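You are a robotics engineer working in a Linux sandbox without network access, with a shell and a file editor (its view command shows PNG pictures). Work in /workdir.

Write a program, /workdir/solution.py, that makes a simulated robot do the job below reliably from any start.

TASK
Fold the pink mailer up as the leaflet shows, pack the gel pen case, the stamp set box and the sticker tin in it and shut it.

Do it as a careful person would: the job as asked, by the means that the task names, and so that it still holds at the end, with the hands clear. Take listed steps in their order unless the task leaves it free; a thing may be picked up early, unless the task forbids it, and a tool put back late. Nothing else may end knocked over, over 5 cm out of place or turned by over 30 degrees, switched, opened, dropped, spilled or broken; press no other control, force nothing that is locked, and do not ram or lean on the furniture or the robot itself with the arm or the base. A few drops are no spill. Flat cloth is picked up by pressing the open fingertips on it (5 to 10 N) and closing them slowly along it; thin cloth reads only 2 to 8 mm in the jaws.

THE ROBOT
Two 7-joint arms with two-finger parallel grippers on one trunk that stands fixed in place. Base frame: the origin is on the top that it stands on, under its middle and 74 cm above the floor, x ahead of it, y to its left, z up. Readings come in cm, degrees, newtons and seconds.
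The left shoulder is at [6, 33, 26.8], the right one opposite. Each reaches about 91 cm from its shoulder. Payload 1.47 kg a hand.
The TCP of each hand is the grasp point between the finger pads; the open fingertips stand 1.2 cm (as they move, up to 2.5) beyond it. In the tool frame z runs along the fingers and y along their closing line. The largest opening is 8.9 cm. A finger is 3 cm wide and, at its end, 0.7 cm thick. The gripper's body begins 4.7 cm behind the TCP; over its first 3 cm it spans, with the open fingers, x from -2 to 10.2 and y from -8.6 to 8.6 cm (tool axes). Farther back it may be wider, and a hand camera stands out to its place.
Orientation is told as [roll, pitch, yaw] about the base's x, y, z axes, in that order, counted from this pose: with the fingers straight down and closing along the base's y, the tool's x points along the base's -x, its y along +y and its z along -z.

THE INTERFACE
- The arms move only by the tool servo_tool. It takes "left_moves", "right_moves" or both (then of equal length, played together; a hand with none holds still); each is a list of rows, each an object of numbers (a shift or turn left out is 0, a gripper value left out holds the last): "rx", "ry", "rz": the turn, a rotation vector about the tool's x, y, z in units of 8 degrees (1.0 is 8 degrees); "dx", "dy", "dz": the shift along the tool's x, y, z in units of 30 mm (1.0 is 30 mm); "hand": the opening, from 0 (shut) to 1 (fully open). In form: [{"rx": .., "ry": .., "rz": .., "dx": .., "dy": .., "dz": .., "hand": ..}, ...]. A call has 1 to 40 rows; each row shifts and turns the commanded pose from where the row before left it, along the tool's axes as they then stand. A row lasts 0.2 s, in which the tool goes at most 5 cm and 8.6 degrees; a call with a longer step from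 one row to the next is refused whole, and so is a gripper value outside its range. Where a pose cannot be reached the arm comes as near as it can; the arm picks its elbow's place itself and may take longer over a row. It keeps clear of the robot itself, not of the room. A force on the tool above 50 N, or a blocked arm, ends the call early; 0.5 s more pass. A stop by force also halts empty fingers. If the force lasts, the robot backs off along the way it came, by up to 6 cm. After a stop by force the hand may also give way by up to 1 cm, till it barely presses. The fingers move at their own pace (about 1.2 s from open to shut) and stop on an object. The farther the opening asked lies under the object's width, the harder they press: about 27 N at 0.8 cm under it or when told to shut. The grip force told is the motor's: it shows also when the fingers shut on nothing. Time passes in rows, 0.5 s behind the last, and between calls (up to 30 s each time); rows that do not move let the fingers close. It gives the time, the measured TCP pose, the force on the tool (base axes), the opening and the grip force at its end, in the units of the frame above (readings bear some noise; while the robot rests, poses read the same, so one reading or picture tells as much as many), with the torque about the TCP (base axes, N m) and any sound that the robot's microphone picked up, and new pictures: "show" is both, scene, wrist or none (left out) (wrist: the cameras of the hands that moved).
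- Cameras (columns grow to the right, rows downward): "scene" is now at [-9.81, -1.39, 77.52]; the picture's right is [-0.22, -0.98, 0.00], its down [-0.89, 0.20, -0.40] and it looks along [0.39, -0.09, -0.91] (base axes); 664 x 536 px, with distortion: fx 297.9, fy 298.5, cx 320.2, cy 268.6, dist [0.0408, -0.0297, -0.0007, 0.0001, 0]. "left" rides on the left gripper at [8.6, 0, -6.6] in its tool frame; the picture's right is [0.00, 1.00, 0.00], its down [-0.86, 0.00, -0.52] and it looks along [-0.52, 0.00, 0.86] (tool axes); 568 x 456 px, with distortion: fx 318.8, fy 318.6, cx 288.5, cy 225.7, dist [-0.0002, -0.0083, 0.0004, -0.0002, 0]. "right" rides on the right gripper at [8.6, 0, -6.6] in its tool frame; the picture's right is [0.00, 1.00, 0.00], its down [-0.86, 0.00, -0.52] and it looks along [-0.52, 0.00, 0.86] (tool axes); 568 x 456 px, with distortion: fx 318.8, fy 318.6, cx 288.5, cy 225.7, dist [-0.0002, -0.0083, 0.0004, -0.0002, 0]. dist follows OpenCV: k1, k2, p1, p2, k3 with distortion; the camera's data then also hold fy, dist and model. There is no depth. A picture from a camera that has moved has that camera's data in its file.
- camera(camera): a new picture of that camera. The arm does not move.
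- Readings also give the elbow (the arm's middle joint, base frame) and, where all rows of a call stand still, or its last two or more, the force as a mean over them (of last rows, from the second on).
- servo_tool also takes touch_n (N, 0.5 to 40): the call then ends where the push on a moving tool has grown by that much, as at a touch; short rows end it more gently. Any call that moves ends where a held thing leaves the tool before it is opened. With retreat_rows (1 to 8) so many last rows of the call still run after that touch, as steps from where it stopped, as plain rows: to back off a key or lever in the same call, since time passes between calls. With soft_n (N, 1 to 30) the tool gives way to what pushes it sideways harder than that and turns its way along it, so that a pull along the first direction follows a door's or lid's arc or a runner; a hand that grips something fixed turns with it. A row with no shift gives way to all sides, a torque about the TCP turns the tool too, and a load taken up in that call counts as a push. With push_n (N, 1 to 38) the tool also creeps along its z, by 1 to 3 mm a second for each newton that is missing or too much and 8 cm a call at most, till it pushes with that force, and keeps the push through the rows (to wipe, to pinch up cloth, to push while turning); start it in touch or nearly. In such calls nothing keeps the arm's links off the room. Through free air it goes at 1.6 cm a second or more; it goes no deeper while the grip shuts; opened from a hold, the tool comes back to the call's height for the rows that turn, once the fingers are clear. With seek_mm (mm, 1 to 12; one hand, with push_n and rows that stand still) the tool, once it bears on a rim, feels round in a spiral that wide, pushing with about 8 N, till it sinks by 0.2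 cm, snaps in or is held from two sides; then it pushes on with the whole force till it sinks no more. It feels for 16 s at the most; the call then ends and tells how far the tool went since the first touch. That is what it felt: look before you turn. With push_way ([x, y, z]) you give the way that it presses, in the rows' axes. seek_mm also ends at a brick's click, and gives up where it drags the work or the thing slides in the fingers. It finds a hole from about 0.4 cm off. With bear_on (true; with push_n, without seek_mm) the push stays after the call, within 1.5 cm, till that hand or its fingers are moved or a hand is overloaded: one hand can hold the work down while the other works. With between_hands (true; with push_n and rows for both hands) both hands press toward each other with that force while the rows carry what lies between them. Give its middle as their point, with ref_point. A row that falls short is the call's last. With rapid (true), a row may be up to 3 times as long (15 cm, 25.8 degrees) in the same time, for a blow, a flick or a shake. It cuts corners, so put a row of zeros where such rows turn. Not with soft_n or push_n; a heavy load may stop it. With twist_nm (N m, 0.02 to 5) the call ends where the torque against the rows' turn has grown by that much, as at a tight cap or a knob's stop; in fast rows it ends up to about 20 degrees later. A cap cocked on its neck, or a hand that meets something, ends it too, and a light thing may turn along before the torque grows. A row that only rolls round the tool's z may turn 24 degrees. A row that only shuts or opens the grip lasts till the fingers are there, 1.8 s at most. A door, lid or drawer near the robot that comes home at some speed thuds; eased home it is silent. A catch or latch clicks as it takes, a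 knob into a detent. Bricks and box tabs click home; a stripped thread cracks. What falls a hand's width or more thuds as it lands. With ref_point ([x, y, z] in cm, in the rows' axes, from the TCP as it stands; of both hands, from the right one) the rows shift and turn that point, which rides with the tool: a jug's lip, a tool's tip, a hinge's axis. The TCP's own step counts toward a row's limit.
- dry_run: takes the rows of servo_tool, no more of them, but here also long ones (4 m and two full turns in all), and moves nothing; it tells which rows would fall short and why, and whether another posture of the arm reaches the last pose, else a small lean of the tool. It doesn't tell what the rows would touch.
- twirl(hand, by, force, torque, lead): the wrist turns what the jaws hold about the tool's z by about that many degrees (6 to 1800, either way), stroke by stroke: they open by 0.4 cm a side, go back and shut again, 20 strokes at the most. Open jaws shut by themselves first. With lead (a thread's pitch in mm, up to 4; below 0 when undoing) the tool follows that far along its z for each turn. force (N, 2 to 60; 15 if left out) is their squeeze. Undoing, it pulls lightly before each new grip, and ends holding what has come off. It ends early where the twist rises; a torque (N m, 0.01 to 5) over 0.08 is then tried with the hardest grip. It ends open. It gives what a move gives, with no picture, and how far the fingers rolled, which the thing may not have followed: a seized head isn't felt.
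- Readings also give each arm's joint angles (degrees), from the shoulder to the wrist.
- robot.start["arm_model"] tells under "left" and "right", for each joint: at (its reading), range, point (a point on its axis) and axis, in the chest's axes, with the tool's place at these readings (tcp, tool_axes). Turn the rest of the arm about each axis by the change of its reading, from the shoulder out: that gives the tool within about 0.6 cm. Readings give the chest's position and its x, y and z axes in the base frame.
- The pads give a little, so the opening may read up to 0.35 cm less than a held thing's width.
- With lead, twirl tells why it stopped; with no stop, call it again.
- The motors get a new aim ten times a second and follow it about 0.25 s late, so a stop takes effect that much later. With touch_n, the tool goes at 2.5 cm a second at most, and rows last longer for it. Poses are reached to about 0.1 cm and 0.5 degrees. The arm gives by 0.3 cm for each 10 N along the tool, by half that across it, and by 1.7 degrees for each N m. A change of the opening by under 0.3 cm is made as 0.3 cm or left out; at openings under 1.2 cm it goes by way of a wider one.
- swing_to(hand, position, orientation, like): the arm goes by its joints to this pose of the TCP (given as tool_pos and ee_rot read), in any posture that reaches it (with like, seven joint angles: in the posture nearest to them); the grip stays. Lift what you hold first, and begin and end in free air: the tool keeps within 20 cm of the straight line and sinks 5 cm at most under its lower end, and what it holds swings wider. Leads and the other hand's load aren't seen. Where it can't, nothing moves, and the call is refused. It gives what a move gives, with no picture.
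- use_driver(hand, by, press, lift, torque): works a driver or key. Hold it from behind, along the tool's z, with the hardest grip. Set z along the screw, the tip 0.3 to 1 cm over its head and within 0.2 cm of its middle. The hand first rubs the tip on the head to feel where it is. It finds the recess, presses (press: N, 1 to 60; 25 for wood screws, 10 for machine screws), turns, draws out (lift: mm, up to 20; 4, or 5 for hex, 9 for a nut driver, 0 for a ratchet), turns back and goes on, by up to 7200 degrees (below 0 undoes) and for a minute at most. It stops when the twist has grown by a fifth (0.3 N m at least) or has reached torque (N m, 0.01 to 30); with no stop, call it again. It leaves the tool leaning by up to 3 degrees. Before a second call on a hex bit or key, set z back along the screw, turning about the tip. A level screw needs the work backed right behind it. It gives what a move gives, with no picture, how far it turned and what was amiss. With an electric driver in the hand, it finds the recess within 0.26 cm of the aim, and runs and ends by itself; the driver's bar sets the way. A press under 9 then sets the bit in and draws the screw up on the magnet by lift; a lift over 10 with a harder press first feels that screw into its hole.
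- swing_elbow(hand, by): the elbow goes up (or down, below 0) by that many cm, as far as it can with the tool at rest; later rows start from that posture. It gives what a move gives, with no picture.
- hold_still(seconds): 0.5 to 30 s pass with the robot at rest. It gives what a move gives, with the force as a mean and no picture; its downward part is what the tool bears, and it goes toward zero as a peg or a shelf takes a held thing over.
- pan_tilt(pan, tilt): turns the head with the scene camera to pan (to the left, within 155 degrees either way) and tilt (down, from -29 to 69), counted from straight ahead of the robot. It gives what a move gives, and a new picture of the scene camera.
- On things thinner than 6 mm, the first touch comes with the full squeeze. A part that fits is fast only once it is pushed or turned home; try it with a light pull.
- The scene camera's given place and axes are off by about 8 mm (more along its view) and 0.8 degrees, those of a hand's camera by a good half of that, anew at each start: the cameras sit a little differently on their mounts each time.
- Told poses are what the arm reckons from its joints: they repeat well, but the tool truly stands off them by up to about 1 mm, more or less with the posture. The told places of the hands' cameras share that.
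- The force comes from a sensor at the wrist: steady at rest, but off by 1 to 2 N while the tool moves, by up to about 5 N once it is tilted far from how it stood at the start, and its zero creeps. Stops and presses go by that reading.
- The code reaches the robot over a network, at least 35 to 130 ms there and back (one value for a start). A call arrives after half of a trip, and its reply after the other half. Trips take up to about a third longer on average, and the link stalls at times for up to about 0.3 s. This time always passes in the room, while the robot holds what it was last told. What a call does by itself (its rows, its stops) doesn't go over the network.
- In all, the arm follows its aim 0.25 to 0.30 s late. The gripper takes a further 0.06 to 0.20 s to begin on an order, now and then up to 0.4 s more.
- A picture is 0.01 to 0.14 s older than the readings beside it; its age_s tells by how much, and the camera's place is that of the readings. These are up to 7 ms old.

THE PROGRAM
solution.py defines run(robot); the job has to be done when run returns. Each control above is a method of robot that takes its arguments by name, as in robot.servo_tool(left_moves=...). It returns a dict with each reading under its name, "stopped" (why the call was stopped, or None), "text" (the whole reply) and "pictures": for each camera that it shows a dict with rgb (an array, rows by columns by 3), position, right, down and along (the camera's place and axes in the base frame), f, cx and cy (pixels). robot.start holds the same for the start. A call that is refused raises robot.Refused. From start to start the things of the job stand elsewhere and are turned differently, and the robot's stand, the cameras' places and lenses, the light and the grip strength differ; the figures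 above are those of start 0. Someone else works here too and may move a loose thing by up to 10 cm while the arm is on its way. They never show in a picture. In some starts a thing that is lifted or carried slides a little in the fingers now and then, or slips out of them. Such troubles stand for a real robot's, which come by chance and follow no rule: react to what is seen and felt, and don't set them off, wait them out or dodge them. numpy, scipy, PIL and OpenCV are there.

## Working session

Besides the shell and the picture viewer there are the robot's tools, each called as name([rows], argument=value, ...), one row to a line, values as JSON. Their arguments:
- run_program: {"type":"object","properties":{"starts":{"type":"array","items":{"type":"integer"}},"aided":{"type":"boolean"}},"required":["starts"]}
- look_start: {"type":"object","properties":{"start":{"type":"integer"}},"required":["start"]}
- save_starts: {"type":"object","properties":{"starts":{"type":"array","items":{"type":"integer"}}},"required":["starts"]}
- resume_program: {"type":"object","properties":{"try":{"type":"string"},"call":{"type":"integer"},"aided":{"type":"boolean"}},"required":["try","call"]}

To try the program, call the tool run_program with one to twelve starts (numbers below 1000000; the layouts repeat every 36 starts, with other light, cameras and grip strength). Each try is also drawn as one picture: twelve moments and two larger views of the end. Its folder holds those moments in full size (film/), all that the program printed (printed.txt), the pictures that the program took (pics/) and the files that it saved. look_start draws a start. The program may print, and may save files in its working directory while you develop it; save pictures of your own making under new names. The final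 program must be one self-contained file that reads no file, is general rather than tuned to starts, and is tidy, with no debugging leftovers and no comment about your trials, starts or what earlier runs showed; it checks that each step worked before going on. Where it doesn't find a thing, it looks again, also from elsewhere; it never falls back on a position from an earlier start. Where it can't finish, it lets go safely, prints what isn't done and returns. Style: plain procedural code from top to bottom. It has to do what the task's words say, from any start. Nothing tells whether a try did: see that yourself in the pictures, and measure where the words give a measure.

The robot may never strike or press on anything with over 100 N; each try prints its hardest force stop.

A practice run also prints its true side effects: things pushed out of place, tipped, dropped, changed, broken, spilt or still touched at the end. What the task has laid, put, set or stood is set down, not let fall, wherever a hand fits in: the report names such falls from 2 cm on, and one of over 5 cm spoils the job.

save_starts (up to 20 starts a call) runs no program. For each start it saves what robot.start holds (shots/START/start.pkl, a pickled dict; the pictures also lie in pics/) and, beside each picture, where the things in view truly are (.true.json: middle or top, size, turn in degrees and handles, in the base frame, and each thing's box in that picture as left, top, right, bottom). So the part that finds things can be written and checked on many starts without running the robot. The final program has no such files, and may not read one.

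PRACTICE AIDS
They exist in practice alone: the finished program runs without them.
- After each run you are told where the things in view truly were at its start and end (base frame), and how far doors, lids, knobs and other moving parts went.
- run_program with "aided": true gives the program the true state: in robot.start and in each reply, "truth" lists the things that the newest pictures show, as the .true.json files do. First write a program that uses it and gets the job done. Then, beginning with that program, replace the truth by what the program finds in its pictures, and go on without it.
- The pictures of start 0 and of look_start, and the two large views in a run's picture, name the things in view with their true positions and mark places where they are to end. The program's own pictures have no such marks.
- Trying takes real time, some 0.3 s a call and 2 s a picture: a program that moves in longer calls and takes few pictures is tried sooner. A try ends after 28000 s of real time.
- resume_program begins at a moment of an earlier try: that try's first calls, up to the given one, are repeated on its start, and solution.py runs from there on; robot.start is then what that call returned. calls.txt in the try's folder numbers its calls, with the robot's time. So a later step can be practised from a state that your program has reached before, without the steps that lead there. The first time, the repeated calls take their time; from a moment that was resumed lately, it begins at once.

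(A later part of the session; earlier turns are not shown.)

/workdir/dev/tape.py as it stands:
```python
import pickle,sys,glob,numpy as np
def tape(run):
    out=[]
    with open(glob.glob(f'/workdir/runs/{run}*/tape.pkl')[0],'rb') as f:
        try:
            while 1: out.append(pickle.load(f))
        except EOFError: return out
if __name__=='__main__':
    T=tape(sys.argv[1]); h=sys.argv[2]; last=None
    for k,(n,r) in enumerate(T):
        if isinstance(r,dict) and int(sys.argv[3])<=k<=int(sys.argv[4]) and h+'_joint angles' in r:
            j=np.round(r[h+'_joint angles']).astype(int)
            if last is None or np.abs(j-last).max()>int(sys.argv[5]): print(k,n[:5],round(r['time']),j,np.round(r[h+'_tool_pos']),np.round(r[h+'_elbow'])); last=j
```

```bash
cd /workdir; sed -n 420,830p src/g_steps.py
```

```text
def take_anew(lead):
    """Lets go of the mailer, looks how it lies and takes it by a finished side, or else by its front wall."""
    helper = OTHER[lead]
    for hand in HANDS:
        if 0.15 < opening(hand) or measured(hand)[2, 3] < RIM:
            let_go(hand)
        go_to(hand, LOOKOUT)
    if locked(helper):
        check(helper, ('lid',))
        pinch_side(helper)
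    else:
        set_folds(front=52, back=min(STATE['folds'].get('back', 0), 72))
        check(lead, ('back', 'front'))
        take_front(lead, 4, STATE['folds']['front'])


def locked(hand):
    return STATE['folds'].get(hand + ' inner') == 90


def fold_walls(lead):
    """Does what is still to be done to the walls. The hands take turns: one holds the mailer while the other works on its side."""
    helper = OTHER[lead]
    if not locked(helper):
        if STATE['folds'].get('back', 0) < 57:
            slide(lead, FLAT)
            raise_back(lead)
        if slide(lead, WALLED):
            check_back(helper)
        fold_ears(helper)
        check_back(helper)
        take_front(helper, max(4, 6.5 - STATE['pinch']))
        let_go(lead)
        check_back(lead)
        fold_ears(lead)
        follow(lead, RIGHTING_BACK)
        set_folds(back=79)
        check_back(lead)
        take_ears(lead)
        bend_lid_back(helper)
        keep_upright(lead)
        roll_side(helper)
        pinch_side(helper)
        grip(lead, 3)
        follow(lead, [straddle(0, 9.25, 10, 3)])
    check(lead, ('lid',))
    roll_side(lead)


def fold_tray():
    """Folds the blank into an open tray. Gives the hand that has led."""
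    for attempt in range(6):
        lead = drag(3 if attempt else 12)
        calibrate(lead)
        if raise_front(lead, attempt):
            break
    else:
        raise Trouble('the front wall could not be raised')
    for attempt in range(5):
        try:
            if attempt:
                take_anew(lead)
            fold_walls(lead)
            break
        except Trouble as why:
            note('TROUBLE anew', why)
            if attempt == 4:
                raise
    set_folds(front=89, back=89)
    check(lead, ('lid',))
    let_go(OTHER[lead])
    STATE['pinch'] = 4.0
    if plan_slide(lead, FORMED):
        take_front(lead, 4)
        slide(lead, FORMED)
        let_go(lead)
        check(OTHER[lead], ('lid',))
    return lead


# ---------------------------------------------------------------- packing

OVER_RIM, OVER_LID = 10.0, 29.0


def lid_gap(way, load):
    """How far a hand keeps from the lid on a way, with a load of this length in its fingers."""
    points = rim_points(STATE['box'], STATE['folds'])[:, 0]
    points = points[points[:, 2] > RIM + 1]
    gaps = []
    for T, width in way:
        balls = np.vstack([hand_balls(width), [(x * max(load / 2 - 1.5, 0), 0, 1.5, 2.8 * bool(load)) for x in (-1, 0, 1)]])
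        gaps.append(np.min(np.linalg.norm(apply(T, balls[:, :3])[:, None] - points, axis=-1) - balls[:, 3:]))
    return min(gaps)


def cross(hand, waypoint, load=0.0):
    """Takes a hand to a waypoint, by the side of the mailer or else over its lid."""
    here, B = aim(hand), STATE['box']
    ends = apply(inverse(B), [here[0][:3, 3], waypoint[0][:3, 3]])
    inner = np.argmin(np.linalg.norm(ends[:, :2], axis=1))
    T, width = (here, waypoint)[inner]
    asides = [[eased(hand, (B @ shift(x, y * np.sign(ends[1 - inner, 1])) @ inverse(B) @ T, width))] for x, y in ((1, 20), (3, 27))]
    for stops in [[]] + asides:
        way = sum((round_shoulder(hand, a, b) for a, b in zip([here] + stops, stops + [waypoint])), [])
        rows = split_into_rows({hand: way}, 2.0, 10.0)[hand]
        clear = lid_gap(rows, load) > min(3.0, lid_gap([here, waypoint], load) - 0.5)
        if clear and stretch(hand, np.array([T for T, _ in rows])).min() > UPRIGHT_SHORTEST:
            note('  cross low', len(stops), round(lid_gap(rows, load), 1))
            if move(hand, way, 3.5, 8.4, carrying=bool(load)) or STATE['reply']['stopped']:
                return not STATE['reply']['stopped']
            break
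    note('  cross high')
    return travel(hand, waypoint, OVER_LID, 3.5, bool(load))


def park(hand):
    """Puts a hand out to its side, where it leaves the table to the other one."""
    waypoint = sided(hand, [fingers_at([38, 66, 32], tool_axes(Z, X))])[0]
    if pose_gap(aim(hand)[0], waypoint[0]) > 1 and not travel(hand, waypoint, OVER_LID):
        raise Trouble(f'the {hand} hand could not get out of the way')


def spot_item(picture, name, reach=14.0):
    """Updates an item's pose from a picture, if it shows near its last place. Gives how far off it was, or None."""
    last = STATE['items'][name]
    margin, base = reach + 9, last[2, 3]
    fit, I = find_item(picture, name, last[:2, 3] - margin, (2 * margin,) * 2, 0.3, base)
    if fit > 0.3:
        fit, I = find_item(picture, name, I[:2, 3] - 10, (20, 20), 0.1, base, yaw_of(I) + np.arange(-6, 7))
    STATE['fit'] = fit  # dev
    if fit < 0.45:
        note('  item not seen', round(fit, 2))
        return None
    STATE['items'][name] = I = I @ flat_pose(0, 0, 180 * (last[:3, 0] @ I[:3, 0] < 0))
    check_item(name, I, pose_gap(last, I))  # dev
    return pose_gap(last, I)


def rate_grasps(I, target):
    """For each hand and each grasp on an item, the room that the arm has, there and at the target."""
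    rooms = {}
    for hand in HANDS:
        taking = grasp_leeway(hand, I[None])[:, 0]
        putting = grasp_leeway(hand, np.array([target, target @ flat_pose(0, 0, 180)])).max(1)
        rooms.update({(hand, k): min(a, b) + 0.01 * (a + b) - 0.6 * (k // 2) for k, (a, b) in enumerate(zip(taking, putting))})
    return rooms


def free_spot(name, wide, wanted):
    """How far along an item from the wanted place the open fingers miss the other items; and the side away from those."""
    length, width, _ = ITEMS[name][0]
    spots = np.array(sorted(np.linspace(-1, 1, 121) * (length / 2 + 0.7), key=lambda spot: abs(spot - wanted)))
    fingers = [(x, s * y, 0) for x in np.linspace(-1.5, 1.5, 7) for y in (width / 2, wide / 2 + 0.7) for s in (1, -1)]
    gaps, away = np.full(len(spots), 0.35), 0.0
    for other, I in STATE['items'].items():
        if other != name and not inside(other):
            T = inverse(I) @ STATE['items'][name]
            gap = (np.abs(apply(T, spots[:, None, None] * X + fingers)[..., :2]) - np.array(ITEMS[other][0][:2]) / 2).max(2).min(1)
            away = -np.sign(inverse(T)[1, 3]) if gap[0] < gaps[0] else away
            gaps = np.minimum(gaps, gap)
    return spots[np.argmax(gaps)] - wanted, away


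def spot_items(hand, name):
    """Updates the poses of an item and of those that lie near it. Gives how far off its own was, or None."""
    picture = take_picture(hand)
    for other, I in list(STATE['items'].items()):
        if other != name and not inside(other) and np.linalg.norm((I - STATE['items'][name])[:2, 3]) < 20:
            spot_item(picture, other)
    return spot_item(picture, name)


def pick(hand, name, G):
    """Looks at an item on the way down to it, grips it and lifts it. Gives the hand's pose in its frame, or None.
    An item that lies against another is only drawn aside by its end."""
    width = ITEMS[name][0][1]
    wide, along = width + (1.0 if inside(name) else 2.2), 0.0

    def over(height, gap=wide):
        T = STATE['items'][name] @ shift(along) @ G
        return eased(hand, fingers_at(T[:3, 3] + height * Z, T[:3, :3], gap))

    if not cross(hand, over(13)):
        return None
    off = spot_items(hand, name)
    if off is None:
        seek_item(hand, name)
    if off is None or off > 4 or not move(hand, [over(4)]):
        return None
    off = spot_items(hand, name)
    along, away = free_spot(name, wide, G[0, 3])
    note('  free spot', round(along, 1), away)
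    if off is not None and off < 3 and move(hand, [over(3), over(2)]):
        # In the tray, the hand gets all the way down past the walls only as it closes.
        if move(hand, [over(0.6 * inside(name))], 1.0) and lag(hand) < 0.5:
            move(hand, [over(lag(hand) + 0.1 if lag(hand) > 0.1 else 0.1 * inside(name), width)], 0.5)
            if abs(grip(hand, 0) - width) < 0.45:
                held = inverse(STATE['items'][name]) @ aim(hand)[0]
                if abs(along) > 1.5:
                    nudge(hand, 2.2 * away * STATE['items'][name][:3, 1] + 0.1 * Z, 0.6)
                    STATE['items'][name] = STATE['items'][name] @ shift(y=2.2 * away)
                elif nudge(hand, (OVER_RIM - STATE['items'][name][2, 3]) * Z, 2.0, carrying=True):
                    return held
    note('  pick failed', force(hand).round())
    grip(hand, wide)
    nudge(hand, 10 * Z)
    return None


def seek_item(hand, name):
    """Looks for an item from higher up, round its last place and then over the whole table."""
    last = STATE['items'][name]
    for x, y in (last[:2, 3], (34, 25 * SIDE[hand]), (40, 0), (25, 55 * SIDE[hand])):
        if travel(hand, eased(hand, fingers_at([x + 5, y, 36], tool_axes(Z, X))), OVER_LID):
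            fit, I = find_item(take_picture(hand), name, MAP_CORNER, MAP_SIZE, 0.4, 0.0)
            if fit > 0.36:
                STATE['items'][name] = I
                return
    raise Trouble(f'the {name} is not to be seen')


def inside(name):
    x, y, _ = apply(inverse(STATE['box']), STATE['items'][name][:3, 3])
    return abs(x) < HALF_DEPTH - 1.5 and abs(y) < HALF_WIDTH - 3


def packed(name):
    """Whether an item lies in the tray, clear of where the lid's wings and its tuck flap will go."""
    x, y, _ = np.abs(apply(inverse(STATE['box']) @ STATE['items'][name], [(*p, 0) for p in oblong(*ITEMS[name][0][:2])])).T
    return x.max() < 4.4 and y.max() < 7.2


def put(hand, name, held, level):
    """Carries an item to the tray, sets it down and looks at the two. The deeper the hand goes, the farther it keeps from the lid."""
    length, width, _ = ITEMS[name][0]

    def over(height, aside=0.0):
        return eased(hand, (shift(z=height) @ there @ held @ shift(aside), aim(hand)[1]))

    for _ in range(3):
        places = [STATE['box'] @ flat_pose(1.2 - 0.3 * level, 0, yaw, level) for yaw in (90, -90)]
        there = max(places, key=lambda F: leeway(hand, F[None], [(held, 0)])[0])
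        down = cross(hand, over(OVER_RIM - level), length + 2 * abs(held[0, 3])) and move(hand, [over(2.5)], 2.0, carrying=True, touch_n=12)
        down = down and move(hand, [over(0.25)], 1.0, carrying=True)
        note('  put', down, opening(hand), force(hand).round())
        if down or opening(hand) < width - 0.6 or 'left the tool' in (STATE['reply']['stopped'] or ''):
            break
        nudge(hand, (OVER_LID - measured(hand)[2, 3]) * Z, carrying=True)
        look(hand, ('lid',))
    else:
        raise Trouble(f'the {name} does not go into the tray')
    STATE['items'][name] = flat_pose(*(measured(hand) @ inverse(held))[:2, 3], yaw_of(there), level * down)
    grip(hand, width + 0.8)
    nudge(hand, max(12 - measured(hand)[2, 3], 3) * Z)
    cross(hand, over(19, 3))
    picture = take_picture(hand)
    if not look(hand, (), picture):
        check(hand, ('lid',))
    if spot_item(picture, name) is None:
        seek_item(hand, name)
    note('  in box', np.round([*(inverse(STATE['box']) @ STATE['items'][name])[:2, 3], yaw_of(inverse(STATE['box']) @ STATE['items'][name]) % 180], 1))


def pack_item(name, level):
    """Picks an item and puts it into the tray until it lies there well. A grasp that fails loses favour."""
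    failed = []
    for _ in range(8):
        before = STATE['items'][name]
        rooms = rate_grasps(before, STATE['box'] @ flat_pose(0, 0, 90, level))
        hand, k = max(rooms, key=lambda choice: rooms[choice] - 1.5 * failed.count(choice))
        note('  with', hand, k, round(rooms[hand, k], 1))
        park(OTHER[hand])
        untwist(hand)
        held = pick(hand, name, GRASPS[k])
        if held is not None:
            put(hand, name, held, level)
        elif pose_gap(before, STATE['items'][name]) < 2:
            failed.append((hand, k))
            park(hand)
        if packed(name):
            return
    raise Trouble(f'the {name} could not be packed')


def pack():
    level = CARD
    for name in ITEMS:
        pack_item(name, level)
        level += ITEMS[name][0][2]


# ---------------------------------------------------------------- shutting

def fold_wing(hand):
    for _ in range(3):
        check(hand, ('lid',))
        sweep, out = wing_way(STATE['folds']['lid'])
        follow(hand, sweep)
        wait(4)
        follow(hand, out + pokes([(0, 21, 17)], 42) + WING_VIEW)
        set_folds(**{hand + ' wing': 97})
        if not sticks_out(take_picture(hand), {hand + ' wing': 25}):
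            return
    raise Trouble(f'the {hand} wing of the lid does not stay folded')


def hold_by_rim(hand, push):
    go_to(hand, [on_rim(13, 12)])
    grip(hand, FULL)
    follow(hand, [on_rim(9.1, 9), on_rim(9.1, 7.7)])
    if not press_down(hand, push):
        raise Trouble('the tray could not be held down')


def pressing(hand):
    return force(hand)[2] > 9


def tuck_flap(hand):
    """Pushes the lid down, bends its flap and leads that behind the front wall. Tells whether the tray has stayed in place."""
    start = STATE['folds']['lid']
    follow(hand, behind_lid(start))
    follow(hand, edges([lid_spot(a, 9.5) for a in (*np.arange(start, 80, 15), 80, 89)], 6, 1, 0), 2.0)
    wait(6)
    follow(hand, edges([lid_spot(84, 9.5)], 6, 1, 0) + edges([(8.9, 8.0)]) + TUCK_BEND[:-2], 1.0)
    if pressing(OTHER[hand]):
        follow(hand, TUCK_BEND[-2:], 1.0)
        wait(2)
    follow(hand, TUCK_ROUND, 2.0)
    if pressing(OTHER[hand]):
        follow(hand, TUCK_IN, 1.0)
        follow(hand, edges([(7, 8), (7, 14)]))
    return pressing(OTHER[hand])


def press_lid(hand):
    """Presses the lid home and tells whether it stays there."""
    follow(hand, edges([(4, 15)], 2, 1, 0))
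    follow(hand, LID_HOME, 1.0)
    wait(6)
    nudge(hand, 8 * Z)
    set_folds(lid=90, tuck=90)
    follow(hand, LID_VIEW)
    picture = take_picture(hand)
    return look(hand, (), picture) and not any(sticks_out(picture, angles) for angles in ({'lid': 55, 'tuck': 50}, {'lid': 74}))


def shut(lead):
    helper = OTHER[lead]
    for hand in HANDS:
        go_to(hand, LOOKOUT, 24)
    check(lead, ('lid',))
    take_front(lead, 2)
    fold_wing(helper)
    hold_by_rim(helper, 26)
    let_go(lead)
    fold_wing(lead)
    loose = ('lid',)
    for _ in range(4):
        follow(helper, [on_rim(9.6, 9), on_rim(13, 12)])
        check(lead, loose)
        hold_by_rim(helper, 33)
        try:
            if (STATE['folds'].get('tuck', 0) > 80 or tuck_flap(lead)) and press_lid(lead):
                return
        except Trouble:
            note('TROUBLE caught')
            nudge(lead, 8 * Z)
        set_folds(lid=55, tuck=40)
        loose = ('tuck', 'lid')
    raise Trouble('the lid does not stay shut')


def stand_clear():
    """Sets down what a hand still carries, lets go and raises both hands."""
    for hand in HANDS:
        take_measured_aim(hand)
        if aim(hand)[1] == 0 and opening(hand) > 3:
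            nudge(hand, -measured(hand)[2, 3] * Z, 1.0, touch_n=6)
        if aim(hand)[1] == 0 and opening(hand) > 0.15:
            grip(hand, min(opening(hand) + 2.5, FULL))
    for hand in HANDS:
        nudge(hand, max(24 - measured(hand)[2, 3], 0) * Z)


def begin(robot):
    STATE.update(robot=robot, reply=robot.start, clicks=0, folds={}, items={}, pinch=4.0, mount={hand: np.zeros(6) for hand in HANDS})
    STATE['aim'] = {hand: (measured(hand), opening(hand)) for hand in HANDS}
    load_arms(robot.start)


def run(robot):
    begin(robot)
    to_do = ['folding the mailer', 'packing it', 'shutting it']
    try:
        survey()
        lead = fold_tray()
        to_do.pop(0)
        pack()
        to_do.pop(0)
        shut(lead)
        print('Done: the mailer is folded, packed and shut.')
    except (Trouble, robot.Refused) as why:
        note('TROUBLE', why)
        print(f'Not done: {", ".join(to_do)}; {why}.')
    stand_clear()
```

```bash
cd /workdir; cat src/c_blank.py src/e_ways.py src/f_plan.py
```

```text
# ---------------------------------------------------------------- the mailer
# Its frame lies on the table under the middle of its floor: x to the front wall, y to the left.

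CARD = 0.3
HALF_DEPTH, HALF_WIDTH, WALL = 5.75, 9.58, 6.65
EAR_HINGE, WING_HINGE, LID_HINGE, TUCK_HINGE = 9.25, 8.42, -12.49, -23.65


def both_halves(half):
    return half + [(x, -y) for x, y in half[::-1]]


def list_panels():
    """Per panel, as the blank lies flat: its parent, a point of its crease, the way it extends and its outline."""
    panels = {
        'floor': (None, None, None, both_halves([(5.75, 9.58), (-5.75, 9.58)])),
        'front': ('floor', (5.75, 0), (1, 0), both_halves([(12.4, 9.25), (5.75, 9.25)])),
        'back': ('floor', (-5.75, 0), (-1, 0), both_halves([(-5.75, 9.25), (LID_HINGE, 9.25)])),
        'lid': ('back', (LID_HINGE, 0), (-1, 0), both_halves([(LID_HINGE, 8.42), (TUCK_HINGE, 8.42)])),
        'tuck': ('lid', (TUCK_HINGE, 0), (-1, 0), both_halves([(TUCK_HINGE, 8.0), (-27.7, 8.0), (-29.15, 7.4), (-29.78, 6.0)]))}
    ear = [(6.03, 9.25), (12.2, 9.25), (12.2, 11.7), (10.7, 14.55), (6.03, 14.55)]
    for hand, s in SIDE.items():
        for name, parent, crease, outline in (
                ('front ear', 'front', EAR_HINGE, ear),
                ('back ear', 'back', EAR_HINGE, [(-x, y) for x, y in ear]),
                ('outer', 'floor', 9.58, [(5.9, 9.58), (5.9, 16.28), (-5.9, 16.28), (-5.9, 9.58)]),
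                ('top', hand + ' outer', 16.28, [(5.45, 16.28), (5.45, 16.97), (-5.45, 16.97), (-5.45, 16.28)]),
                ('inner', hand + ' top', 16.97, [(5.45, 16.97), (5.2, 23.45), (-5.2, 23.45), (-5.45, 16.97)]),
                ('wing', 'lid', WING_HINGE, [(-12.7, 8.42), (-13.35, 10.3), (-15.0, 12.5), (-17.6, 14.22), (-20.95, 14.22), (-23.0, 8.42)])):
            panels[hand + ' ' + name] = parent, (0, s * crease), (0, s), [(x, s * y) for x, y in outline]
    return panels


PANELS = list_panels()


def panel_poses(folds):
    """Where each panel has gone from the flat blank, given the creases' angles."""
    poses = {}
    for name, (parent, crease, way, _) in PANELS.items():
        if parent is None:
            poses[name] = np.eye(4)
        elif folds.get(name):
            poses[name] = poses[parent] @ about([*crease, CARD / 2], np.cross([*way, 0], Z), folds[name])
        else:
            poses[name] = poses[parent]
    return poses


# ---------------------------------------------------------------- the hands' ways round the mailer
# A way is a list of waypoints in the mailer's frame, for the left hand. The right hand takes its mirror image.

MIRROR = np.diag([1.0, -1.0, 1.0, 1.0])
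RIM, LIFTED = 7.0, 75
HINGE = np.array([-HALF_DEPTH, 0, 6.89])


def sided(hand, way):
    return way if hand == 'left' else [(MIRROR @ T @ MIRROR, width) for T, width in way]


def leaning(lean, camera=X, ahead=0.0):
    """Tool axes with the wrist leaning out to the side, and perhaps a little to the front."""
    return turn(Y, ahead) @ tool_axes(Z * cos(lean) + Y * sin(lean), camera)


def pokes(points, lean=52, ahead=0.0):
    """Shut fingers that come in from the side."""
    return [fingers_at(point, leaning(lean, X, ahead)) for point in points]


def prop(point, axes):
    """Shut fingers with their lowest corner on a point."""
    return fingers_at(point, axes, 0.0, -np.sign(np.round(axes[2, :2], 3)) * [1.4, 0.6])


def pad(x, y, z, tilt, width=FULL, lean=0.0):
    """The front finger's tip on a point, the hand closing across the front wall."""
    axes = leaning(lean, Y, tilt)
    return fingers_at([x, y, z], axes, width, (0, width / 2 * np.sign(axes[0, 1])))


def front_pinch(y=4.0, z=3.0, width=0.0, angle=90):
    """Fingers on either side of the front wall, which stands at an angle."""
    T, _ = fingers_at([HALF_DEPTH, y, z], leaning(15, Y), max(width, CARD))
    return about([HALF_DEPTH, 0, CARD / 2], Y, 90 - angle) @ T, width


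def straddle(x, y, z, width):
    """Fingers on either side of a side wall."""
    return fingers_at([x, y, z], leaning(0, X, 4), width)


def roller(y, z, lean, width):
    """The inner finger's tip on a point, the hand closing across a side wall."""
    axes = leaning(lean, X, 4)
    return fingers_at([0.5, y, z], axes, width, (0, -np.sign(axes[1, 1]) * width / 2))


def on_rim(y, z):
    return fingers_at([0, y, z], leaning(20, Y), FULL, (-1.5, 0))


def edges(points, y=2.0, edge=-1, ahead=6):
    """The rear (-1) or front (1) lower corner of shut fingers on points (x, z)."""
    axes = leaning(50, X, ahead)
    return [fingers_at([x, y, z], axes, 0.0, (1.5 * edge, -0.65 * np.sign(axes[2, 1]))) for x, z in points]


LOOKOUT = pokes([(6, 17, 22)], 25)
WING_VIEW, LID_VIEW = pokes([(-6, 21, 19)], 42), pokes([(0, 22, 15)], 50)
LOOKOUTS = LOOKOUT + pokes([(12, 18, 28)], 15) + pokes([(8, 6, 36)], 0)
OVERLOOKS = [fingers_at(point, leaning(15, -Y)) for point in ([-4, 11, 24], [16, 8, 20])]
ON_FLOOR = [fingers_at([0, 0, CARD], leaning(0), 7.0), fingers_at([0, 6, CARD], leaning(20, Y), 7.0, (1.5, 0))]


def lifting_way(y):
    """The front finger goes under the half raised front wall, carries its edge up and ends astride the wall."""
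    y = min(y + 5, 4)
    way = [pad(13.5, y, 2, 15), pad(13, y, 0.25, 15)]
    for angle in (8, 16, 24, 32, 42, 52, 62, 73):
        x, z = HALF_DEPTH + 0.15 * sin(angle) + WALL * cos(angle), 0.15 - 0.15 * cos(angle) + WALL * sin(angle)
        bite, lag = np.interp(angle, [32, 50], [0.5, 0.1]), np.interp(angle, [8, 42, 73], [0.7, 0.9, 3.4])
        way.append(pad(x - bite - lag * sin(15) / cos(15), y, max(0.25, z - lag), 15, lean=np.interp(angle, [42, 73], [0, 15])))
    return way + [pad(6.75, y, 2.85, 15, 1.5, 15), front_pinch(y, angle=LIFTED)]


def tipped(angle):
    """How the front wall moves when the floor is tipped over the back crease and the wall is kept nearly upright."""
    return (shift(z=-np.interp(angle, [60, 90], [0, 0.15])) @ about([-HALF_DEPTH, 0, CARD / 2], -Y, angle)
            @ about([HALF_DEPTH, 0, CARD / 2], -Y, min(5, angle / 9) - angle))


def ear_way(end, wall, up):
    """Round an ear of the front (1) or back (-1) wall, which stands at an angle, folding it in."""
    sweep = [(-2.6 if end > 0 else -3.3, 13.3), (1.0, 13.1), (3.5, 11.6), (5.2, 9.6), (5.0, 7.5), (4.0, 5.9), (2.9, 5.2)]
    return pokes([(end * (HALF_DEPTH + up * cos(wall) - inside * sin(wall)), y,
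                   CARD / 2 + up * sin(wall) + max(0, inside - 1.5) * cos(wall)) for inside, y in sweep])


TO_FRONT_EAR = pokes([(8.4, 16, 11)])
TO_BACK_EAR = pokes([(1, 6, 3), (0, 9, 3.5), (0, 12, 5), (-1, 17.5, 4), (-9.5, 17.5, 3)])
FROM_BACK_EAR = pokes([(-2, 5.4, 3), (-1.2, 5.4, 9), (0, 17.5, 11)])
RIGHTING_BACK = pokes([(-15, 17.5, 12), (-15, 12.8, 12), (-6, 12.8, 13.5), (-11, 12.8, 13.5), (-11, 17.5, 13.5), (0, 17.5, 13)])
UNDER_SIDE = [roller(26, 11, 42, 0), roller(25, 2.8, 42, 0), roller(21.6, 2.8, 42, 0)]
SIDE_UP = [roller(9.7 + 12.3 * cos(a), 12.3 * sin(a), 43, np.interp(a, [10, 85], [0, 5.0])) for a in (25, 40, 55, 70, 85)]
SIDE_OVER = [roller(*row) for row in (
    (9.0, 11.0, 40, 5.0), (7.4, 10.0, 30, 4.8), (6.6, 8.8, 20, 4.6), (6.5, 7.0, 10, 4.5), (6.5, 5.8, 0, 4.4), (6.5, 4.2, 0, 3.9),
    (6.5, 2.3, 0, 3.5), (6.8, 1.9, 0, 3.1), *[(9.8 - width, 0.95, 0, width) for width in np.arange(2.8, 1.2, -0.3)], (8.75, 0.95, 0, 1.0))]
SIDE_AGAIN = [roller(*row) for row in (
    (14, 14, 50, 7.0), (14, 8.6, 50, 7.0), (10, 8.6, 50, 7.0), (7.8, 9.6, 50, 7.0), (6.2, 10, 50, 7.0), (6.6, 8.5, 40, 5.2), (6.5, 7.0, 20, 4.5))] + SIDE_OVER[4:]


def wing_way(lid):
    """Round a wing of the lid, which leans forward by an angle, folding it in; and the way out again.
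    The push begins low down and far out, where it bends the wing's crease sooner than the lid's."""
    sweep = [(7, 19, 5.6), (-3.6, 19, 2.7), (-3.6, 12.5, 2.7), (0, 12.5, 2.7), (1.8, 11.7, 2.9), (3.2, 10.5, 3.8), (4.6, 8.6, 5.0),
             (4.8, 6.3, 5.6), (3.6, 4.6, 5.6), (2.0, 3.8, 5.6)]
    out = [(5.7, 4.5, 5.6), (8.2, 7, 5.6), (8.7, 17, 5.6)]
    return [pokes(apply(about(HINGE, Y, lid), HINGE + part)) for part in (sweep, out)]


def bending_way():
    """Against the lid's inside, bending it back."""
    spots = [apply(about(HINGE, Y, angle), HINGE + [1.7, 3.8, 6.5]) for angle in (0, -20, -40, -62)]
    return pokes([(1, 15, 14), (0, 3.8, 13.4)] + spots, ahead=18)


def lid_spot(lid, along):
    """A point (x, z) on the lid's outside."""
    return apply(about(HINGE, Y, lid), HINGE + [-CARD / 2, 0, along])[::2]


def behind_lid(lid):
    return [edges([lid_spot(lid - 15, 9.5)], y, 1, 0)[0] for y in (19, 6)]


TUCK_BEND = edges([(9.5, 7.3), (9.45, 4.5), (9.35, 1.7), (8.75, 2.6), (7.9, 4.0), (6.9, 5.8), (5.8, 7.4), (4.4, 7.8)])
TUCK_ROUND = edges([(6.5, 7.6), (10, 8), (10.5, 14), (6.3, 14.5)])
TUCK_IN = edges([(6.3, 12), (5.6, 10.9), (4.5, 10.6), (3.1, 10.7), (3.3, 9.6), (3.8, 8.4), (4.3, 7.5)])
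LID_HOME = edges([lid_spot(a, 10) for a in (58, 70, 78, 85, 90, 91.5)], 2, 1, 0)


def item_grasp(end, lean, back):
    """Fingers across an item, in the frame under its middle, with the camera over one end and the wrist leaning to the other."""
    axes = tool_axes(Z * cos(lean) - end * X * sin(lean), end * X)
    return pose([-end * back, 0, 0.4 + 1.5 * sin(lean)], axes)


GRASPS = [item_grasp(end, lean, back) for lean, back in ((0, 0.0), (20, 0.0), (20, 2.4)) for end in (1, -1)]


# ---------------------------------------------------------------- choosing where to work

COLUMNS = np.array([(6.0, 33.0, 6.3), (6.0, -33.0, 6.3), (-7.0, 0.0, 5.5)])
COARSE_HAND = np.array([(0, 0, 1.2, 1.6), (0, 3, -6.5, 3.2), (0, -3, -6.5, 3.2), (8.8, 0, -6.8, 3.0), (0, 0, -13, 5.5), (0, 0, -25, 5.2)])
STEPS = np.array([1.5, 1.5, 6.0])
# For each stage: the panels that lie flat, and how far forward the floor needs the table under it.
FLAT, WALLED, FORMED = ('floor', 'outer', 'inner', 'back', 'wing', 'tuck'), ('floor', 'outer', 'inner'), ('floor',)
BORNE = {FLAT: 0.0, WALLED: 3.5, FORMED: 4.5}


def inside_table(dark):
    """How far each spot is inside the table's edges. They are square to each other, and the dark floor shows beyond them."""
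    cells = plane(MAP_CORNER, MAP_SIZE, 1.0, 0.0)[..., :2]

    def edge(angle, floor):
        out = cells @ [cos(angle), sin(angle)]
        steps = np.correlate(np.histogram(out[floor], np.arange(0.5, 120))[0], np.repeat([-1, 1], 4))
        return steps.max(), np.argmax(steps) + 4.0 - out

    longest = max(range(360), key=lambda angle: edge(angle, dark)[0])
    inside = np.full(dark.shape, 100.0)
    for angle in longest + np.arange(0, 360, 90):
        step, gap = edge(angle, dark & (inside > 1))
        if step > 50:
            inside = np.minimum(inside, gap)
    return inside


def map_room(pictures, B):
    """Notes how far each spot of the table is from its edge and from the low and the tall things on it."""
    seen, pink, dark, table = (layer > 0.5 for layer in map_layers(pictures))
    cells = plane(MAP_CORNER, MAP_SIZE, 1.0, 0.0)
    blank = np.zeros(seen.shape, np.uint8)
    for corners in BLANK_OUTLINES:
        cv2.fillPoly(blank, [np.round(apply(B, [(*p, 0) for p in corners])[:, 1::-1] - MAP_CORNER[::-1]).astype(np.int32)], 1)
    STATE['room'] = {'table': inside_table(dark & (cells[..., 0] > -5))}
    things = (STATE['room']['table'] > 1) & seen & ~table & ~dark & ~ndimage.binary_dilation(blank, iterations=3)
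    things = ndimage.binary_opening(things, np.ones((2, 2)))
    low = np.min([np.linalg.norm(cells - I[:3, 3], axis=-1) for I in STATE['items'].values()], 0) < 12
    for name, mask in (('low', things & low), ('tall', things & ~low)):
        mask[0, 0] = True
        mask = ndimage.binary_fill_holes(ndimage.binary_closing(mask, iterations=2) | mask)
        STATE['room'][name] = ndimage.distance_transform_edt(~mask) - ndimage.distance_transform_edt(mask)


def room(name, points):
    cells = (points[..., :2] - MAP_CORNER).reshape(-1, 2).T
    return ndimage.map_coordinates(STATE['room'][name], cells, order=1, mode='nearest').reshape(points.shape[:-1])


def column_gap(points):
    return np.min([np.hypot(points[..., 0] - x, points[..., 1] - y) - radius for x, y, radius in COLUMNS], 0)


def leeway(hand, frames, way, shortest=SHORTEST):
    """For each frame, the least room (cm) that the arm has along a way: to its limits, the robot and the things around."""
    least = np.full(len(frames), np.inf)
    radii = COARSE_HAND[:, 3]
    for T, _ in way:
        poses = frames @ T
        length, balls = stretch(hand, poses), carried(poses, COARSE_HAND[:, :3])
        gaps = [column_gap(balls) - radii - 3] + [np.hypot(np.maximum(room(name, balls), 0), np.maximum(balls[..., 2] - top, 0)) - radii + 1.5
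                                                   for name, top in (('low', 1.5), ('tall', 8))]
        apart = np.min(np.linalg.norm((balls - shoulder(OTHER[hand]))[..., :2], axis=-1) - 9.7 - 1.6 * radii, 1)
        least = np.min([least, apart, LONGEST + 1 - length, length - shortest, (174 - np.abs(wrist_roll(hand, poses))) / 5, *np.min(gaps, 2)], 0)
    return least


def worry(gap, wanted=3.0):
    return np.maximum(wanted - gap, 0) ** 2 + 25 * np.maximum(-gap, 0)


def unease(hand, frames, way, shortest=SHORTEST):
    return worry(leeway(hand, frames, sided(hand, way), shortest))


def lying_points(names):
    """Points round the edges of those panels whose names hold one of these words."""
    numbers = [number for number, name in enumerate(PANELS) if any(word in name for word in names)]
    return RIM_POINTS[np.isin(RIM_PANEL, numbers), 0][::6]


def item_gap(points):
    return np.min([np.linalg.norm(np.maximum(np.abs(apply(inverse(I), points)[..., :2]) - np.array(ITEMS[name][0][:2]) / 2, 0), axis=-1)
                   for name, I in STATE['items'].items()], 0)


def crowding(frames, names):
    """How badly these panels, lying flat, would run into things, or the floor over the table's edge.
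    For a toll, the side walls alone may lie over the rim of the items' board."""
    points = carried(frames, lying_points(names))
    corners = carried(frames, [(x, y, 0) for x in (-HALF_DEPTH, BORNE[names]) for y in (-HALF_WIDTH, HALF_WIDTH)])
    low, tall = room('low', points).min(1), room('tall', points).min(1)
    cost = worry(np.minimum(low, tall) - 0.5, 2.0)
    if names == WALLED:
        cost = np.minimum(cost, 6 + worry(np.min([low + 4.5, item_gap(points).min(1), tall], 0) - 0.5, 2.0))
    return 2 * cost + worry(room('table', corners).min(1), 2.0)


def lifting_choices():
    """Props on the floor for the helping hand, each with the place, nearly in line, where the leading hand pushes on the front edge."""
    return [(prop([-2.9, y, CARD], turn(Z, back) @ leaning(lean)), 3.5 - y)
            for lean in (35, 48) for y in (4.5, 8.0, 1.0) for back in (30, 5, 55)]


def tipping_choices():
    """Props on the back wall for the helping hand, well to the side of the leading hand."""
    return [prop([-10.5, max(y, 8 - STATE['pinch']), CARD], turn(Z, back) @ leaning(lean, -Y))
            for lean, back, y in ((40, 45, 5), (48, 30, 6), (48, 12, 7.5))]


def lifting_unease(lead, frames):
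    leading = {y: unease(lead, frames, [pad(13, y, 0, 3), lifting_way(y)[0], *lifting_way(y)[-3::2]], UPRIGHT_SHORTEST) for y in (2.5, -1.0, -4.5)}
    return np.array([unease(OTHER[lead], frames, [spot]) + leading[y] + 0.2 * k for k, (spot, y) in enumerate(lifting_choices())])


def tipping_unease(lead, frames):
    way = [(tipped(angle) @ front_pinch(STATE['pinch'])[0], 0) for angle in (0, 90, 138)]
    swept = column_gap(carried(frames, lying_points(('tuck', 'wing', 'back ear', 'inner')))).min(1)
    return (np.array([unease(OTHER[lead], frames, [spot]) + k for k, spot in enumerate(tipping_choices())])
            + unease(lead, frames, way, UPRIGHT_SHORTEST) + worry(swept - 0.5, 2.0))


def walls_unease(lead, frames):
    both = ear_way(1, 90, 3)[::6] + TO_BACK_EAR[-1:] + ear_way(-1, 80, 1.5)[::6] + [UNDER_SIDE[1], SIDE_UP[-1], SIDE_OVER[-1]]
    return (unease(lead, frames, both + RIGHTING_BACK[:2] + [front_pinch(STATE['pinch'])])
            + unease(OTHER[lead], frames, both + [front_pinch(), bending_way()[-1]]))


def grasp_leeway(hand, frames):
    """For each grasp and each frame of an item, the room that the arm has, less a toll for the less plain grasps."""
    return np.array([leeway(hand, frames, [(shift(z=z) @ G @ shift(z=-2), 0) for z in (3, 12)]) - 0.7 * (k // 2) for k, G in enumerate(GRASPS)])


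def closing_unease(lead, frames):
    wing = [wing_way(-20)[0][k] for k in (1, 2, -1)]
    total = unease(lead, frames, wing + [front_pinch(2), *behind_lid(-20), TUCK_BEND[2], LID_HOME[-1]])
    total += unease(OTHER[lead], frames, wing + [on_rim(9.1, RIM)])
    putting = {hand: grasp_leeway(hand, frames @ flat_pose(0, 0, 90)).reshape(-1, 2, len(frames)).max(1) for hand in HANDS}
    for I in STATE['items'].values():
        taking = {hand: grasp_leeway(hand, I[None]).reshape(-1, 2, 1).max(1) for hand in HANDS}
        total += worry(np.max([np.minimum(taking[hand], putting[hand]) for hand in HANDS], (0, 1))) / 2
        x, y, _ = np.einsum('nji,nj->in', frames[:, :3, :3], I[:3, 3] - frames[:, :3, 3])
        total += worry(np.hypot(np.maximum(np.abs(x + 3) - 8.5, 0), np.maximum(np.abs(y) - 14.2, 0)) - 7, 5.0) / 3
    return total


def grid_round(B, turns=11):
    """Poses of the mailer round its present one."""
    offsets = np.stack(np.meshgrid(*[np.arange(-n, n + 1) for n in (16, 22, turns)], indexing='ij'), -1)
    spots = offsets * STEPS + [B[0, 3], B[1, 3], yaw_of(B)]
    frames = np.tile(np.eye(4), (spots.size // 3, 1, 1))
    frames[:, :2, 3] = spots.reshape(-1, 3)[:, :2]
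    frames[:, :3, :3] = Rotation.from_euler('z', spots.reshape(-1, 3)[:, 2:], degrees=True).as_matrix()
    return spots, frames


def cheapest_path(spots, toll, cost):
    """The poses from the grid's middle to where the cost, with the tolls on the way there, is least."""
    toll, cost = toll.reshape(spots.shape[:3]), cost.reshape(spots.shape[:3])
    start = tuple(np.array(toll.shape) // 2)
    strides = 0.1 * np.linalg.norm(np.indices((3, 3, 3)) - 1, axis=0)
    total = np.full(toll.shape, 1e9)
    total[start] = 0.0
    for _ in range(60):
        total = np.minimum(total, ndimage.grey_erosion(total, structure=-strides, mode='nearest') + toll)
    cell = np.unravel_index(np.argmin(total + cost + 2 * (total > 0)), total.shape)
    STATE['planned'] = round(total[cell], 1), round(cost[cell], 1)  # dev
    path = [spots[cell]]
    padded = np.pad(total, 1, constant_values=1e9)
    while cell != start:
        near = padded[tuple(slice(c, c + 3) for c in cell)] + strides
        near[1, 1, 1] = 1e9
        cell = tuple(np.array(cell) + np.unravel_index(np.argmin(near), near.shape) - 1)
        path.append(spots[cell])
    path = np.array(path[::-1])
    path[1:-1] = (path[:-2] + path[1:-1] + path[2:]) / 3
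    return [flat_pose(*spot) for spot in path[1:]]


def plan_slide(lead, lying):
    """Where to slide the mailer by its front wall for the next stage, with an eye on the later ones."""
    spots, frames = grid_round(STATE['box'])
    crowded = crowding(frames, lying)
    cost = closing_unease(lead, frames)
    if lying != FORMED:
        cost = 0.2 * np.minimum(cost, 30) + walls_unease(lead, frames)
    if lying == FLAT:
        cost = 0.2 * np.minimum(cost, 30) + tipping_unease(lead, frames).min(0)
    x, y, yaw = spots.reshape(-1, 3).T
    askew = (yaw / 25) ** 2 + (np.maximum(33 - x, 0) / 5) ** 2 + (np.maximum(np.abs(y) - 30, 0) / 12) ** 2
    pinch = front_pinch(STATE['pinch'], angle=LIFTED if lying == FLAT else 90)
    return cheapest_path(spots, 0.05 * (crowded + unease(lead, frames, [pinch], UPRIGHT_SHORTEST)), cost + crowded + askew)


def starting_unease(lead, frames):
    return lifting_unease(lead, frames).min(0) + unease(OTHER[lead], frames, LOOKOUT) / 8 + 6 * (SIDE[lead] * frames[:, 1, 3] < 0)


def dragging_leeway(hand, spot):
    """The room that an arm has with its fingertips on a spot of the floor; more than is needed hardly counts."""
    gap = leeway(hand, STATE['box'][None], sided(hand, [spot]))[0]
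    return min(gap, 4) + 0.01 * gap - 0.3 * (spot is not ON_FLOOR[0])


def plan_drag(hand, spot):
    """Where to drag the flat blank so that both hands get at it. Dragging does not turn it."""
    spots, frames = grid_round(STATE['box'], 0)
    crowded = crowding(frames, FLAT)
    cost = np.min([starting_unease(lead, frames) for lead in HANDS], 0)
    return cheapest_path(spots, 0.1 * (crowded + unease(hand, frames, [spot])), cost + crowded)
```

```bash
cd /workdir; head -c 7000 runs/109_start457/log.txt; cat dev/fz.py
```

```text
[12s c5] survey [0.55, 0.6, 0.51]
[19s c9] survey [0.55, 0.6, 0.51]
[19s c9] == drag
[19s c9] lead right 0 [array([ 31., -20.,   3.])] None
[30s c13] look r ok 0.94 moved(0.6 -0.1 1) | true (-0.2 0.6 z0.2 y0 t0)
[34s c15] look r ok 0.93 moved(-0.7 0.5 0) | true (0.5 0.1 z0.2 y0 t0)
[37s c17] look l ok 0.93 moved(0.5 0.3 0) | true (0.0 -0.2 z0.2 y-0 t0)
[41s c19] look l ok 0.88 moved(0.1 -0.4 -0) | true (-0.1 0.2 z0.2 y-0 t0)
[41s c19] calibrated 4 0.91 {'left': array([-0. , -0.1,  0. ,  0.3, -0.5,  0.4]), 'right': array([-0.1, -0.4, -0.8,  0.4,  0.2,  0. ])}
[41s c19] == raise_front right
[41s c19]   pin 0 18 0.0 -1.0
[48s c22] look r ok 0.91 moved(0.0 0.2 1) | true (-0.2 -0.2 z0.2 y-0 t0)
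[55s c29] look r ok 0.91 moved(0.0 -0.1 -0) | true (-0.3 -0.2 z0.2 y-0 t0)
[65s c37] stopped: stopped in row 5 (right hand): the force on the tool passed its limit at 50 N (the readings are from after the stop); the commanded pose is now the measured one
[76s c43] look r ok 0.94 moved(-0.0 -0.2 -1) front=2 | true (-0.2 0.0 z0.2 y0 t0) front=0
[76s c43] == drag
[76s c43] lead right 0 [array([ 32., -20.,   4.])] None
[81s c47] look r ok 0.97 moved(-0.0 0.1 -0) front=-1 | true (-0.2 -0.1 z0.2 y0 t0)
[85s c49] look r ok 0.94 moved(-0.0 -0.1 0) front=2 | true (-0.2 0.0 z0.2 y0 t0) front=0
[88s c51] look l ok 0.91 moved(0.1 0.0 0) front=0 | true (-0.3 0.0 z0.2 y0 t0)
[91s c53] look l ok 0.88 moved(-0.1 0.0 -0) front=1 | true (-0.2 -0.0 z0.2 y0 t0) front=0
[91s c53] calibrated 4 0.91 {'left': array([ 0.1, -0. , -0. ,  0.3, -0.7,  0.5]), 'right': array([-0.1, -0.3, -0.8,  0.4,  0.2,  0.1])}
[91s c53] == raise_front right
[91s c53]   pin 0 18 0.0 -1.0
[98s c56] look r ok 0.92 moved(0.1 0.3 1) front=-2 | true (-0.3 -0.2 z0.2 y-0 t0) front=0
[105s c63] look r ok 0.90 moved(0.0 -0.1 0) front=-2 | true (-0.2 -0.3 z0.2 y-0 t0) front=0
[134s c80] look r ok 0.95 moved(-0.2 0.1 -1) front=1 | true (-0.2 0.1 z0.2 y0 t0) front=0
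[134s c80] == drag
[134s c80] lead right 0 [array([ 32., -20.,   4.])] None
[140s c84] look r ok 0.83 moved(0.0 0.1 -0) front=9 | true (-0.2 0.0 z0.2 y0 t0)
[143s c86] look r ok 0.95 moved(-0.0 -0.1 0) front=1 | true (-0.2 0.1 z0.2 y0 t0) front=0
[146s c87] untwist left [123. -23. -56. 128. -18.  52. -10.] [ 60. -13.   1. 107.   7.  73. -27.]
[151s c91] look l ok 0.90 moved(0.0 0.0 0) front=-0 | true (-0.2 0.0 z0.2 y0 t0)
[155s c93] look l ok 0.89 moved(-0.0 -0.0 -0) front=1 | true (-0.2 0.1 z0.2 y0 t0) front=0
[155s c93] calibrated 4 0.9 {'left': array([ 0. , -0. , -0. ,  0.3, -0.6,  0.5]), 'right': array([-0.1, -0.3, -0.8,  0.4,  0.1,  0.1])}
[155s c93] == raise_front right
[155s c93]   pin 1 18 0.0 -1.0
[162s c96] look r ok 0.90 moved(0.1 0.2 1) front=-3 | true (-0.3 -0.1 z0.2 y-0 t0) front=0
[169s c104] look r ok 0.90 moved(-0.0 -0.0 0) front=-2 | true (-0.3 -0.2 z0.2 y-0 t0) front=0
[179s c112] stopped: stopped in row 4 (right hand): the force on the tool passed its limit at 50 N (the readings are from after the stop); the commanded pose is now the measured one
[190s c118] look r ok 0.95 moved(-0.0 -0.2 -1) front=1 | true (-0.2 -0.0 z0.2 y0 t0) front=0
[190s c118] == drag
[190s c118] lead right 0 [array([ 32., -20.,   4.])] None
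[196s c122] look r ok 0.98 moved(0.0 0.0 -0) front=-1 | true (-0.3 -0.0 z0.2 y0 t0)
[200s c124] look r ok 0.95 moved(-0.0 0.0 0) front=1 | true (-0.2 -0.0 z0.2 y0 t0) front=0
[203s c126] look l ok 0.90 moved(0.0 -0.1 0) front=0 | true (-0.3 0.0 z0.2 y0 t0)
[206s c128] look l ok 0.89 moved(-0.0 0.0 -0) front=1 | true (-0.2 -0.0 z0.2 y0 t0) front=0
[206s c128] calibrated 4 0.92 {'left': array([ 0.1,  0. , -0. ,  0.3, -0.7,  0.4]), 'right': array([-0.1, -0.3, -0.8,  0.4,  0.2, -0. ])}
[206s c128] == raise_front right
[206s c128]   pin 1 18 0.0 -1.0
[213s c131] look r ok 0.92 moved(0.1 0.2 1) front=-2 | true (-0.3 -0.2 z0.2 y-1 t0) front=0
[220s c138] look r ok 0.86 moved(0.0 -0.0 0) front=-2 | true (-0.2 -0.2 z0.2 y-1 t0) front=0
[229s c146] stopped: stopped in row 4 (right hand): the force on the tool passed its limit at 50 N (the readings are from after the stop); the commanded pose is now the measured one
[241s c152] look r ok 0.95 moved(-0.1 -0.3 -1) front=1 | true (-0.1 0.0 z0.2 y0 t0) front=0
[241s c152] == drag
[241s c152] lead right 0 [array([ 32., -20.,   4.])] None
[247s c156] look r ok 0.97 moved(0.1 0.0 -0) front=-0 | true (-0.2 -0.0 z0.2 y0 t0)
[251s c158] look r ok 0.95 moved(-0.1 -0.0 0) front=1 | true (-0.1 0.0 z0.2 y0 t0) front=0
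[254s c160] look l ok 0.91 moved(0.1 0.1 0) front=1 | true (-0.2 -0.0 z0.2 y0 t0)
[258s c162] look l ok 0.89 moved(-0.0 0.0 -0) front=1 | true (-0.1 -0.0 z0.2 y0 t0) front=0
[258s c162] calibrated 4 0.93 {'left': array([ 0. , -0. , -0. ,  0.3, -0.6,  0.4]), 'right': array([-0.1, -0.3, -0.8,  0.4,  0.1,  0. ])}
[258s c162] == raise_front right
[258s c162]   pin 2 18 0.0 -1.0
[266s c165] look r ok 0.92 moved(0.1 0.2 1) front=-2 | true (-0.2 -0.2 z0.2 y-1 t0) front=0
[273s c172] look r ok 0.92 moved(0.0 -0.1 -0) front=-2 | true (-0.3 -0.1 z0.2 y-0 t0) front=0
[282s c180] stopped: stopped in row 4 (right hand): the force on the tool passed its limit at 50 N (the readings are from after the stop); the commanded pose is now the measured one
[294s c186] look r ok 0.94 moved(-0.1 -0.1 -1) front=1 | true (-0.2 0.0 z0.2 y0 t0) front=0
[294s c186] == drag
[294s c186] lead right 0 [array([ 32., -20.,   4.])] None
[299s c190] look r ok 0.98 moved(0.0 -0.0 -0) front=-1 | true (-0.2 0.0 z0.2 y0 t0)
[302s c192] look r ok 0.94 moved(-0.0 -0.0 0) front=1 | true (-0.2 0.0 z0.2 y0 t0) front=0
[307s c194] look l ok 0.91 moved(0.1 0.0 0) front=0 | true (-0.2 0.0 z0.2 y0 t0)
[310s c196] look l ok 0.93 moved(-0.0 -0.0 -0) front=1 | true (-0.2 0.0 z0.2 y0 t0) front=0
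[310s c196] calibrated 4 0.94 {'left': array([ 0. , -0.1, -0. ,  0.2, -0.6,  0.5]), 'right': array([-0.2, -0.3, -0.8,  0.5,  0.2,  0.1])}
[310s c196] == raise_front right
[310s c196]   pin 2 18 0.0 -1.0
[318s c199] look r ok 0.92 moved(0.1 0.2 1) front=-2 | true (-0.3 -0.2 z0.2 y-0 t0) front=0
[324s c206] look r ok 0.90 moved(0.0 -0.1 0) front=-2 | true (-0.3 -0.2 z0.2 y-1 t0) front=0
[333s c214] stopped: stopped in row 3 (right hand): the force on the tool passed its limit at 50 N (the readings are from after the stop); the commanded pose is now the measured one
[345s c220] look r ok 0.94 moved(-0.1 -0.2 -1) front=1 | true (-0.2 -0.0 z0.2 y0 t0) front=0
[345s c220] TROUBLE the front wall could not be raised
from tape import *
T=tape(sys.argv[1])
for k in range(int(sys.argv[2]),int(sys.argv[3])+1):
    r=T[k][1]
    if isinstance(r,dict) and 'left_tool_pos' in r: print(k,T[k][0][:3],*[f"{h[0]}{np.round(r[h+'_tool_pos'],2)} F{np.round(r[h+'_wrist_force']).astype(int)} w{r[h+'_gripper_width']:.1f}"+(f" {np.round(r[h+'_joint angles']).astype(int)}" if h in sys.argv[4:] else '') for h in('left','right')])
```

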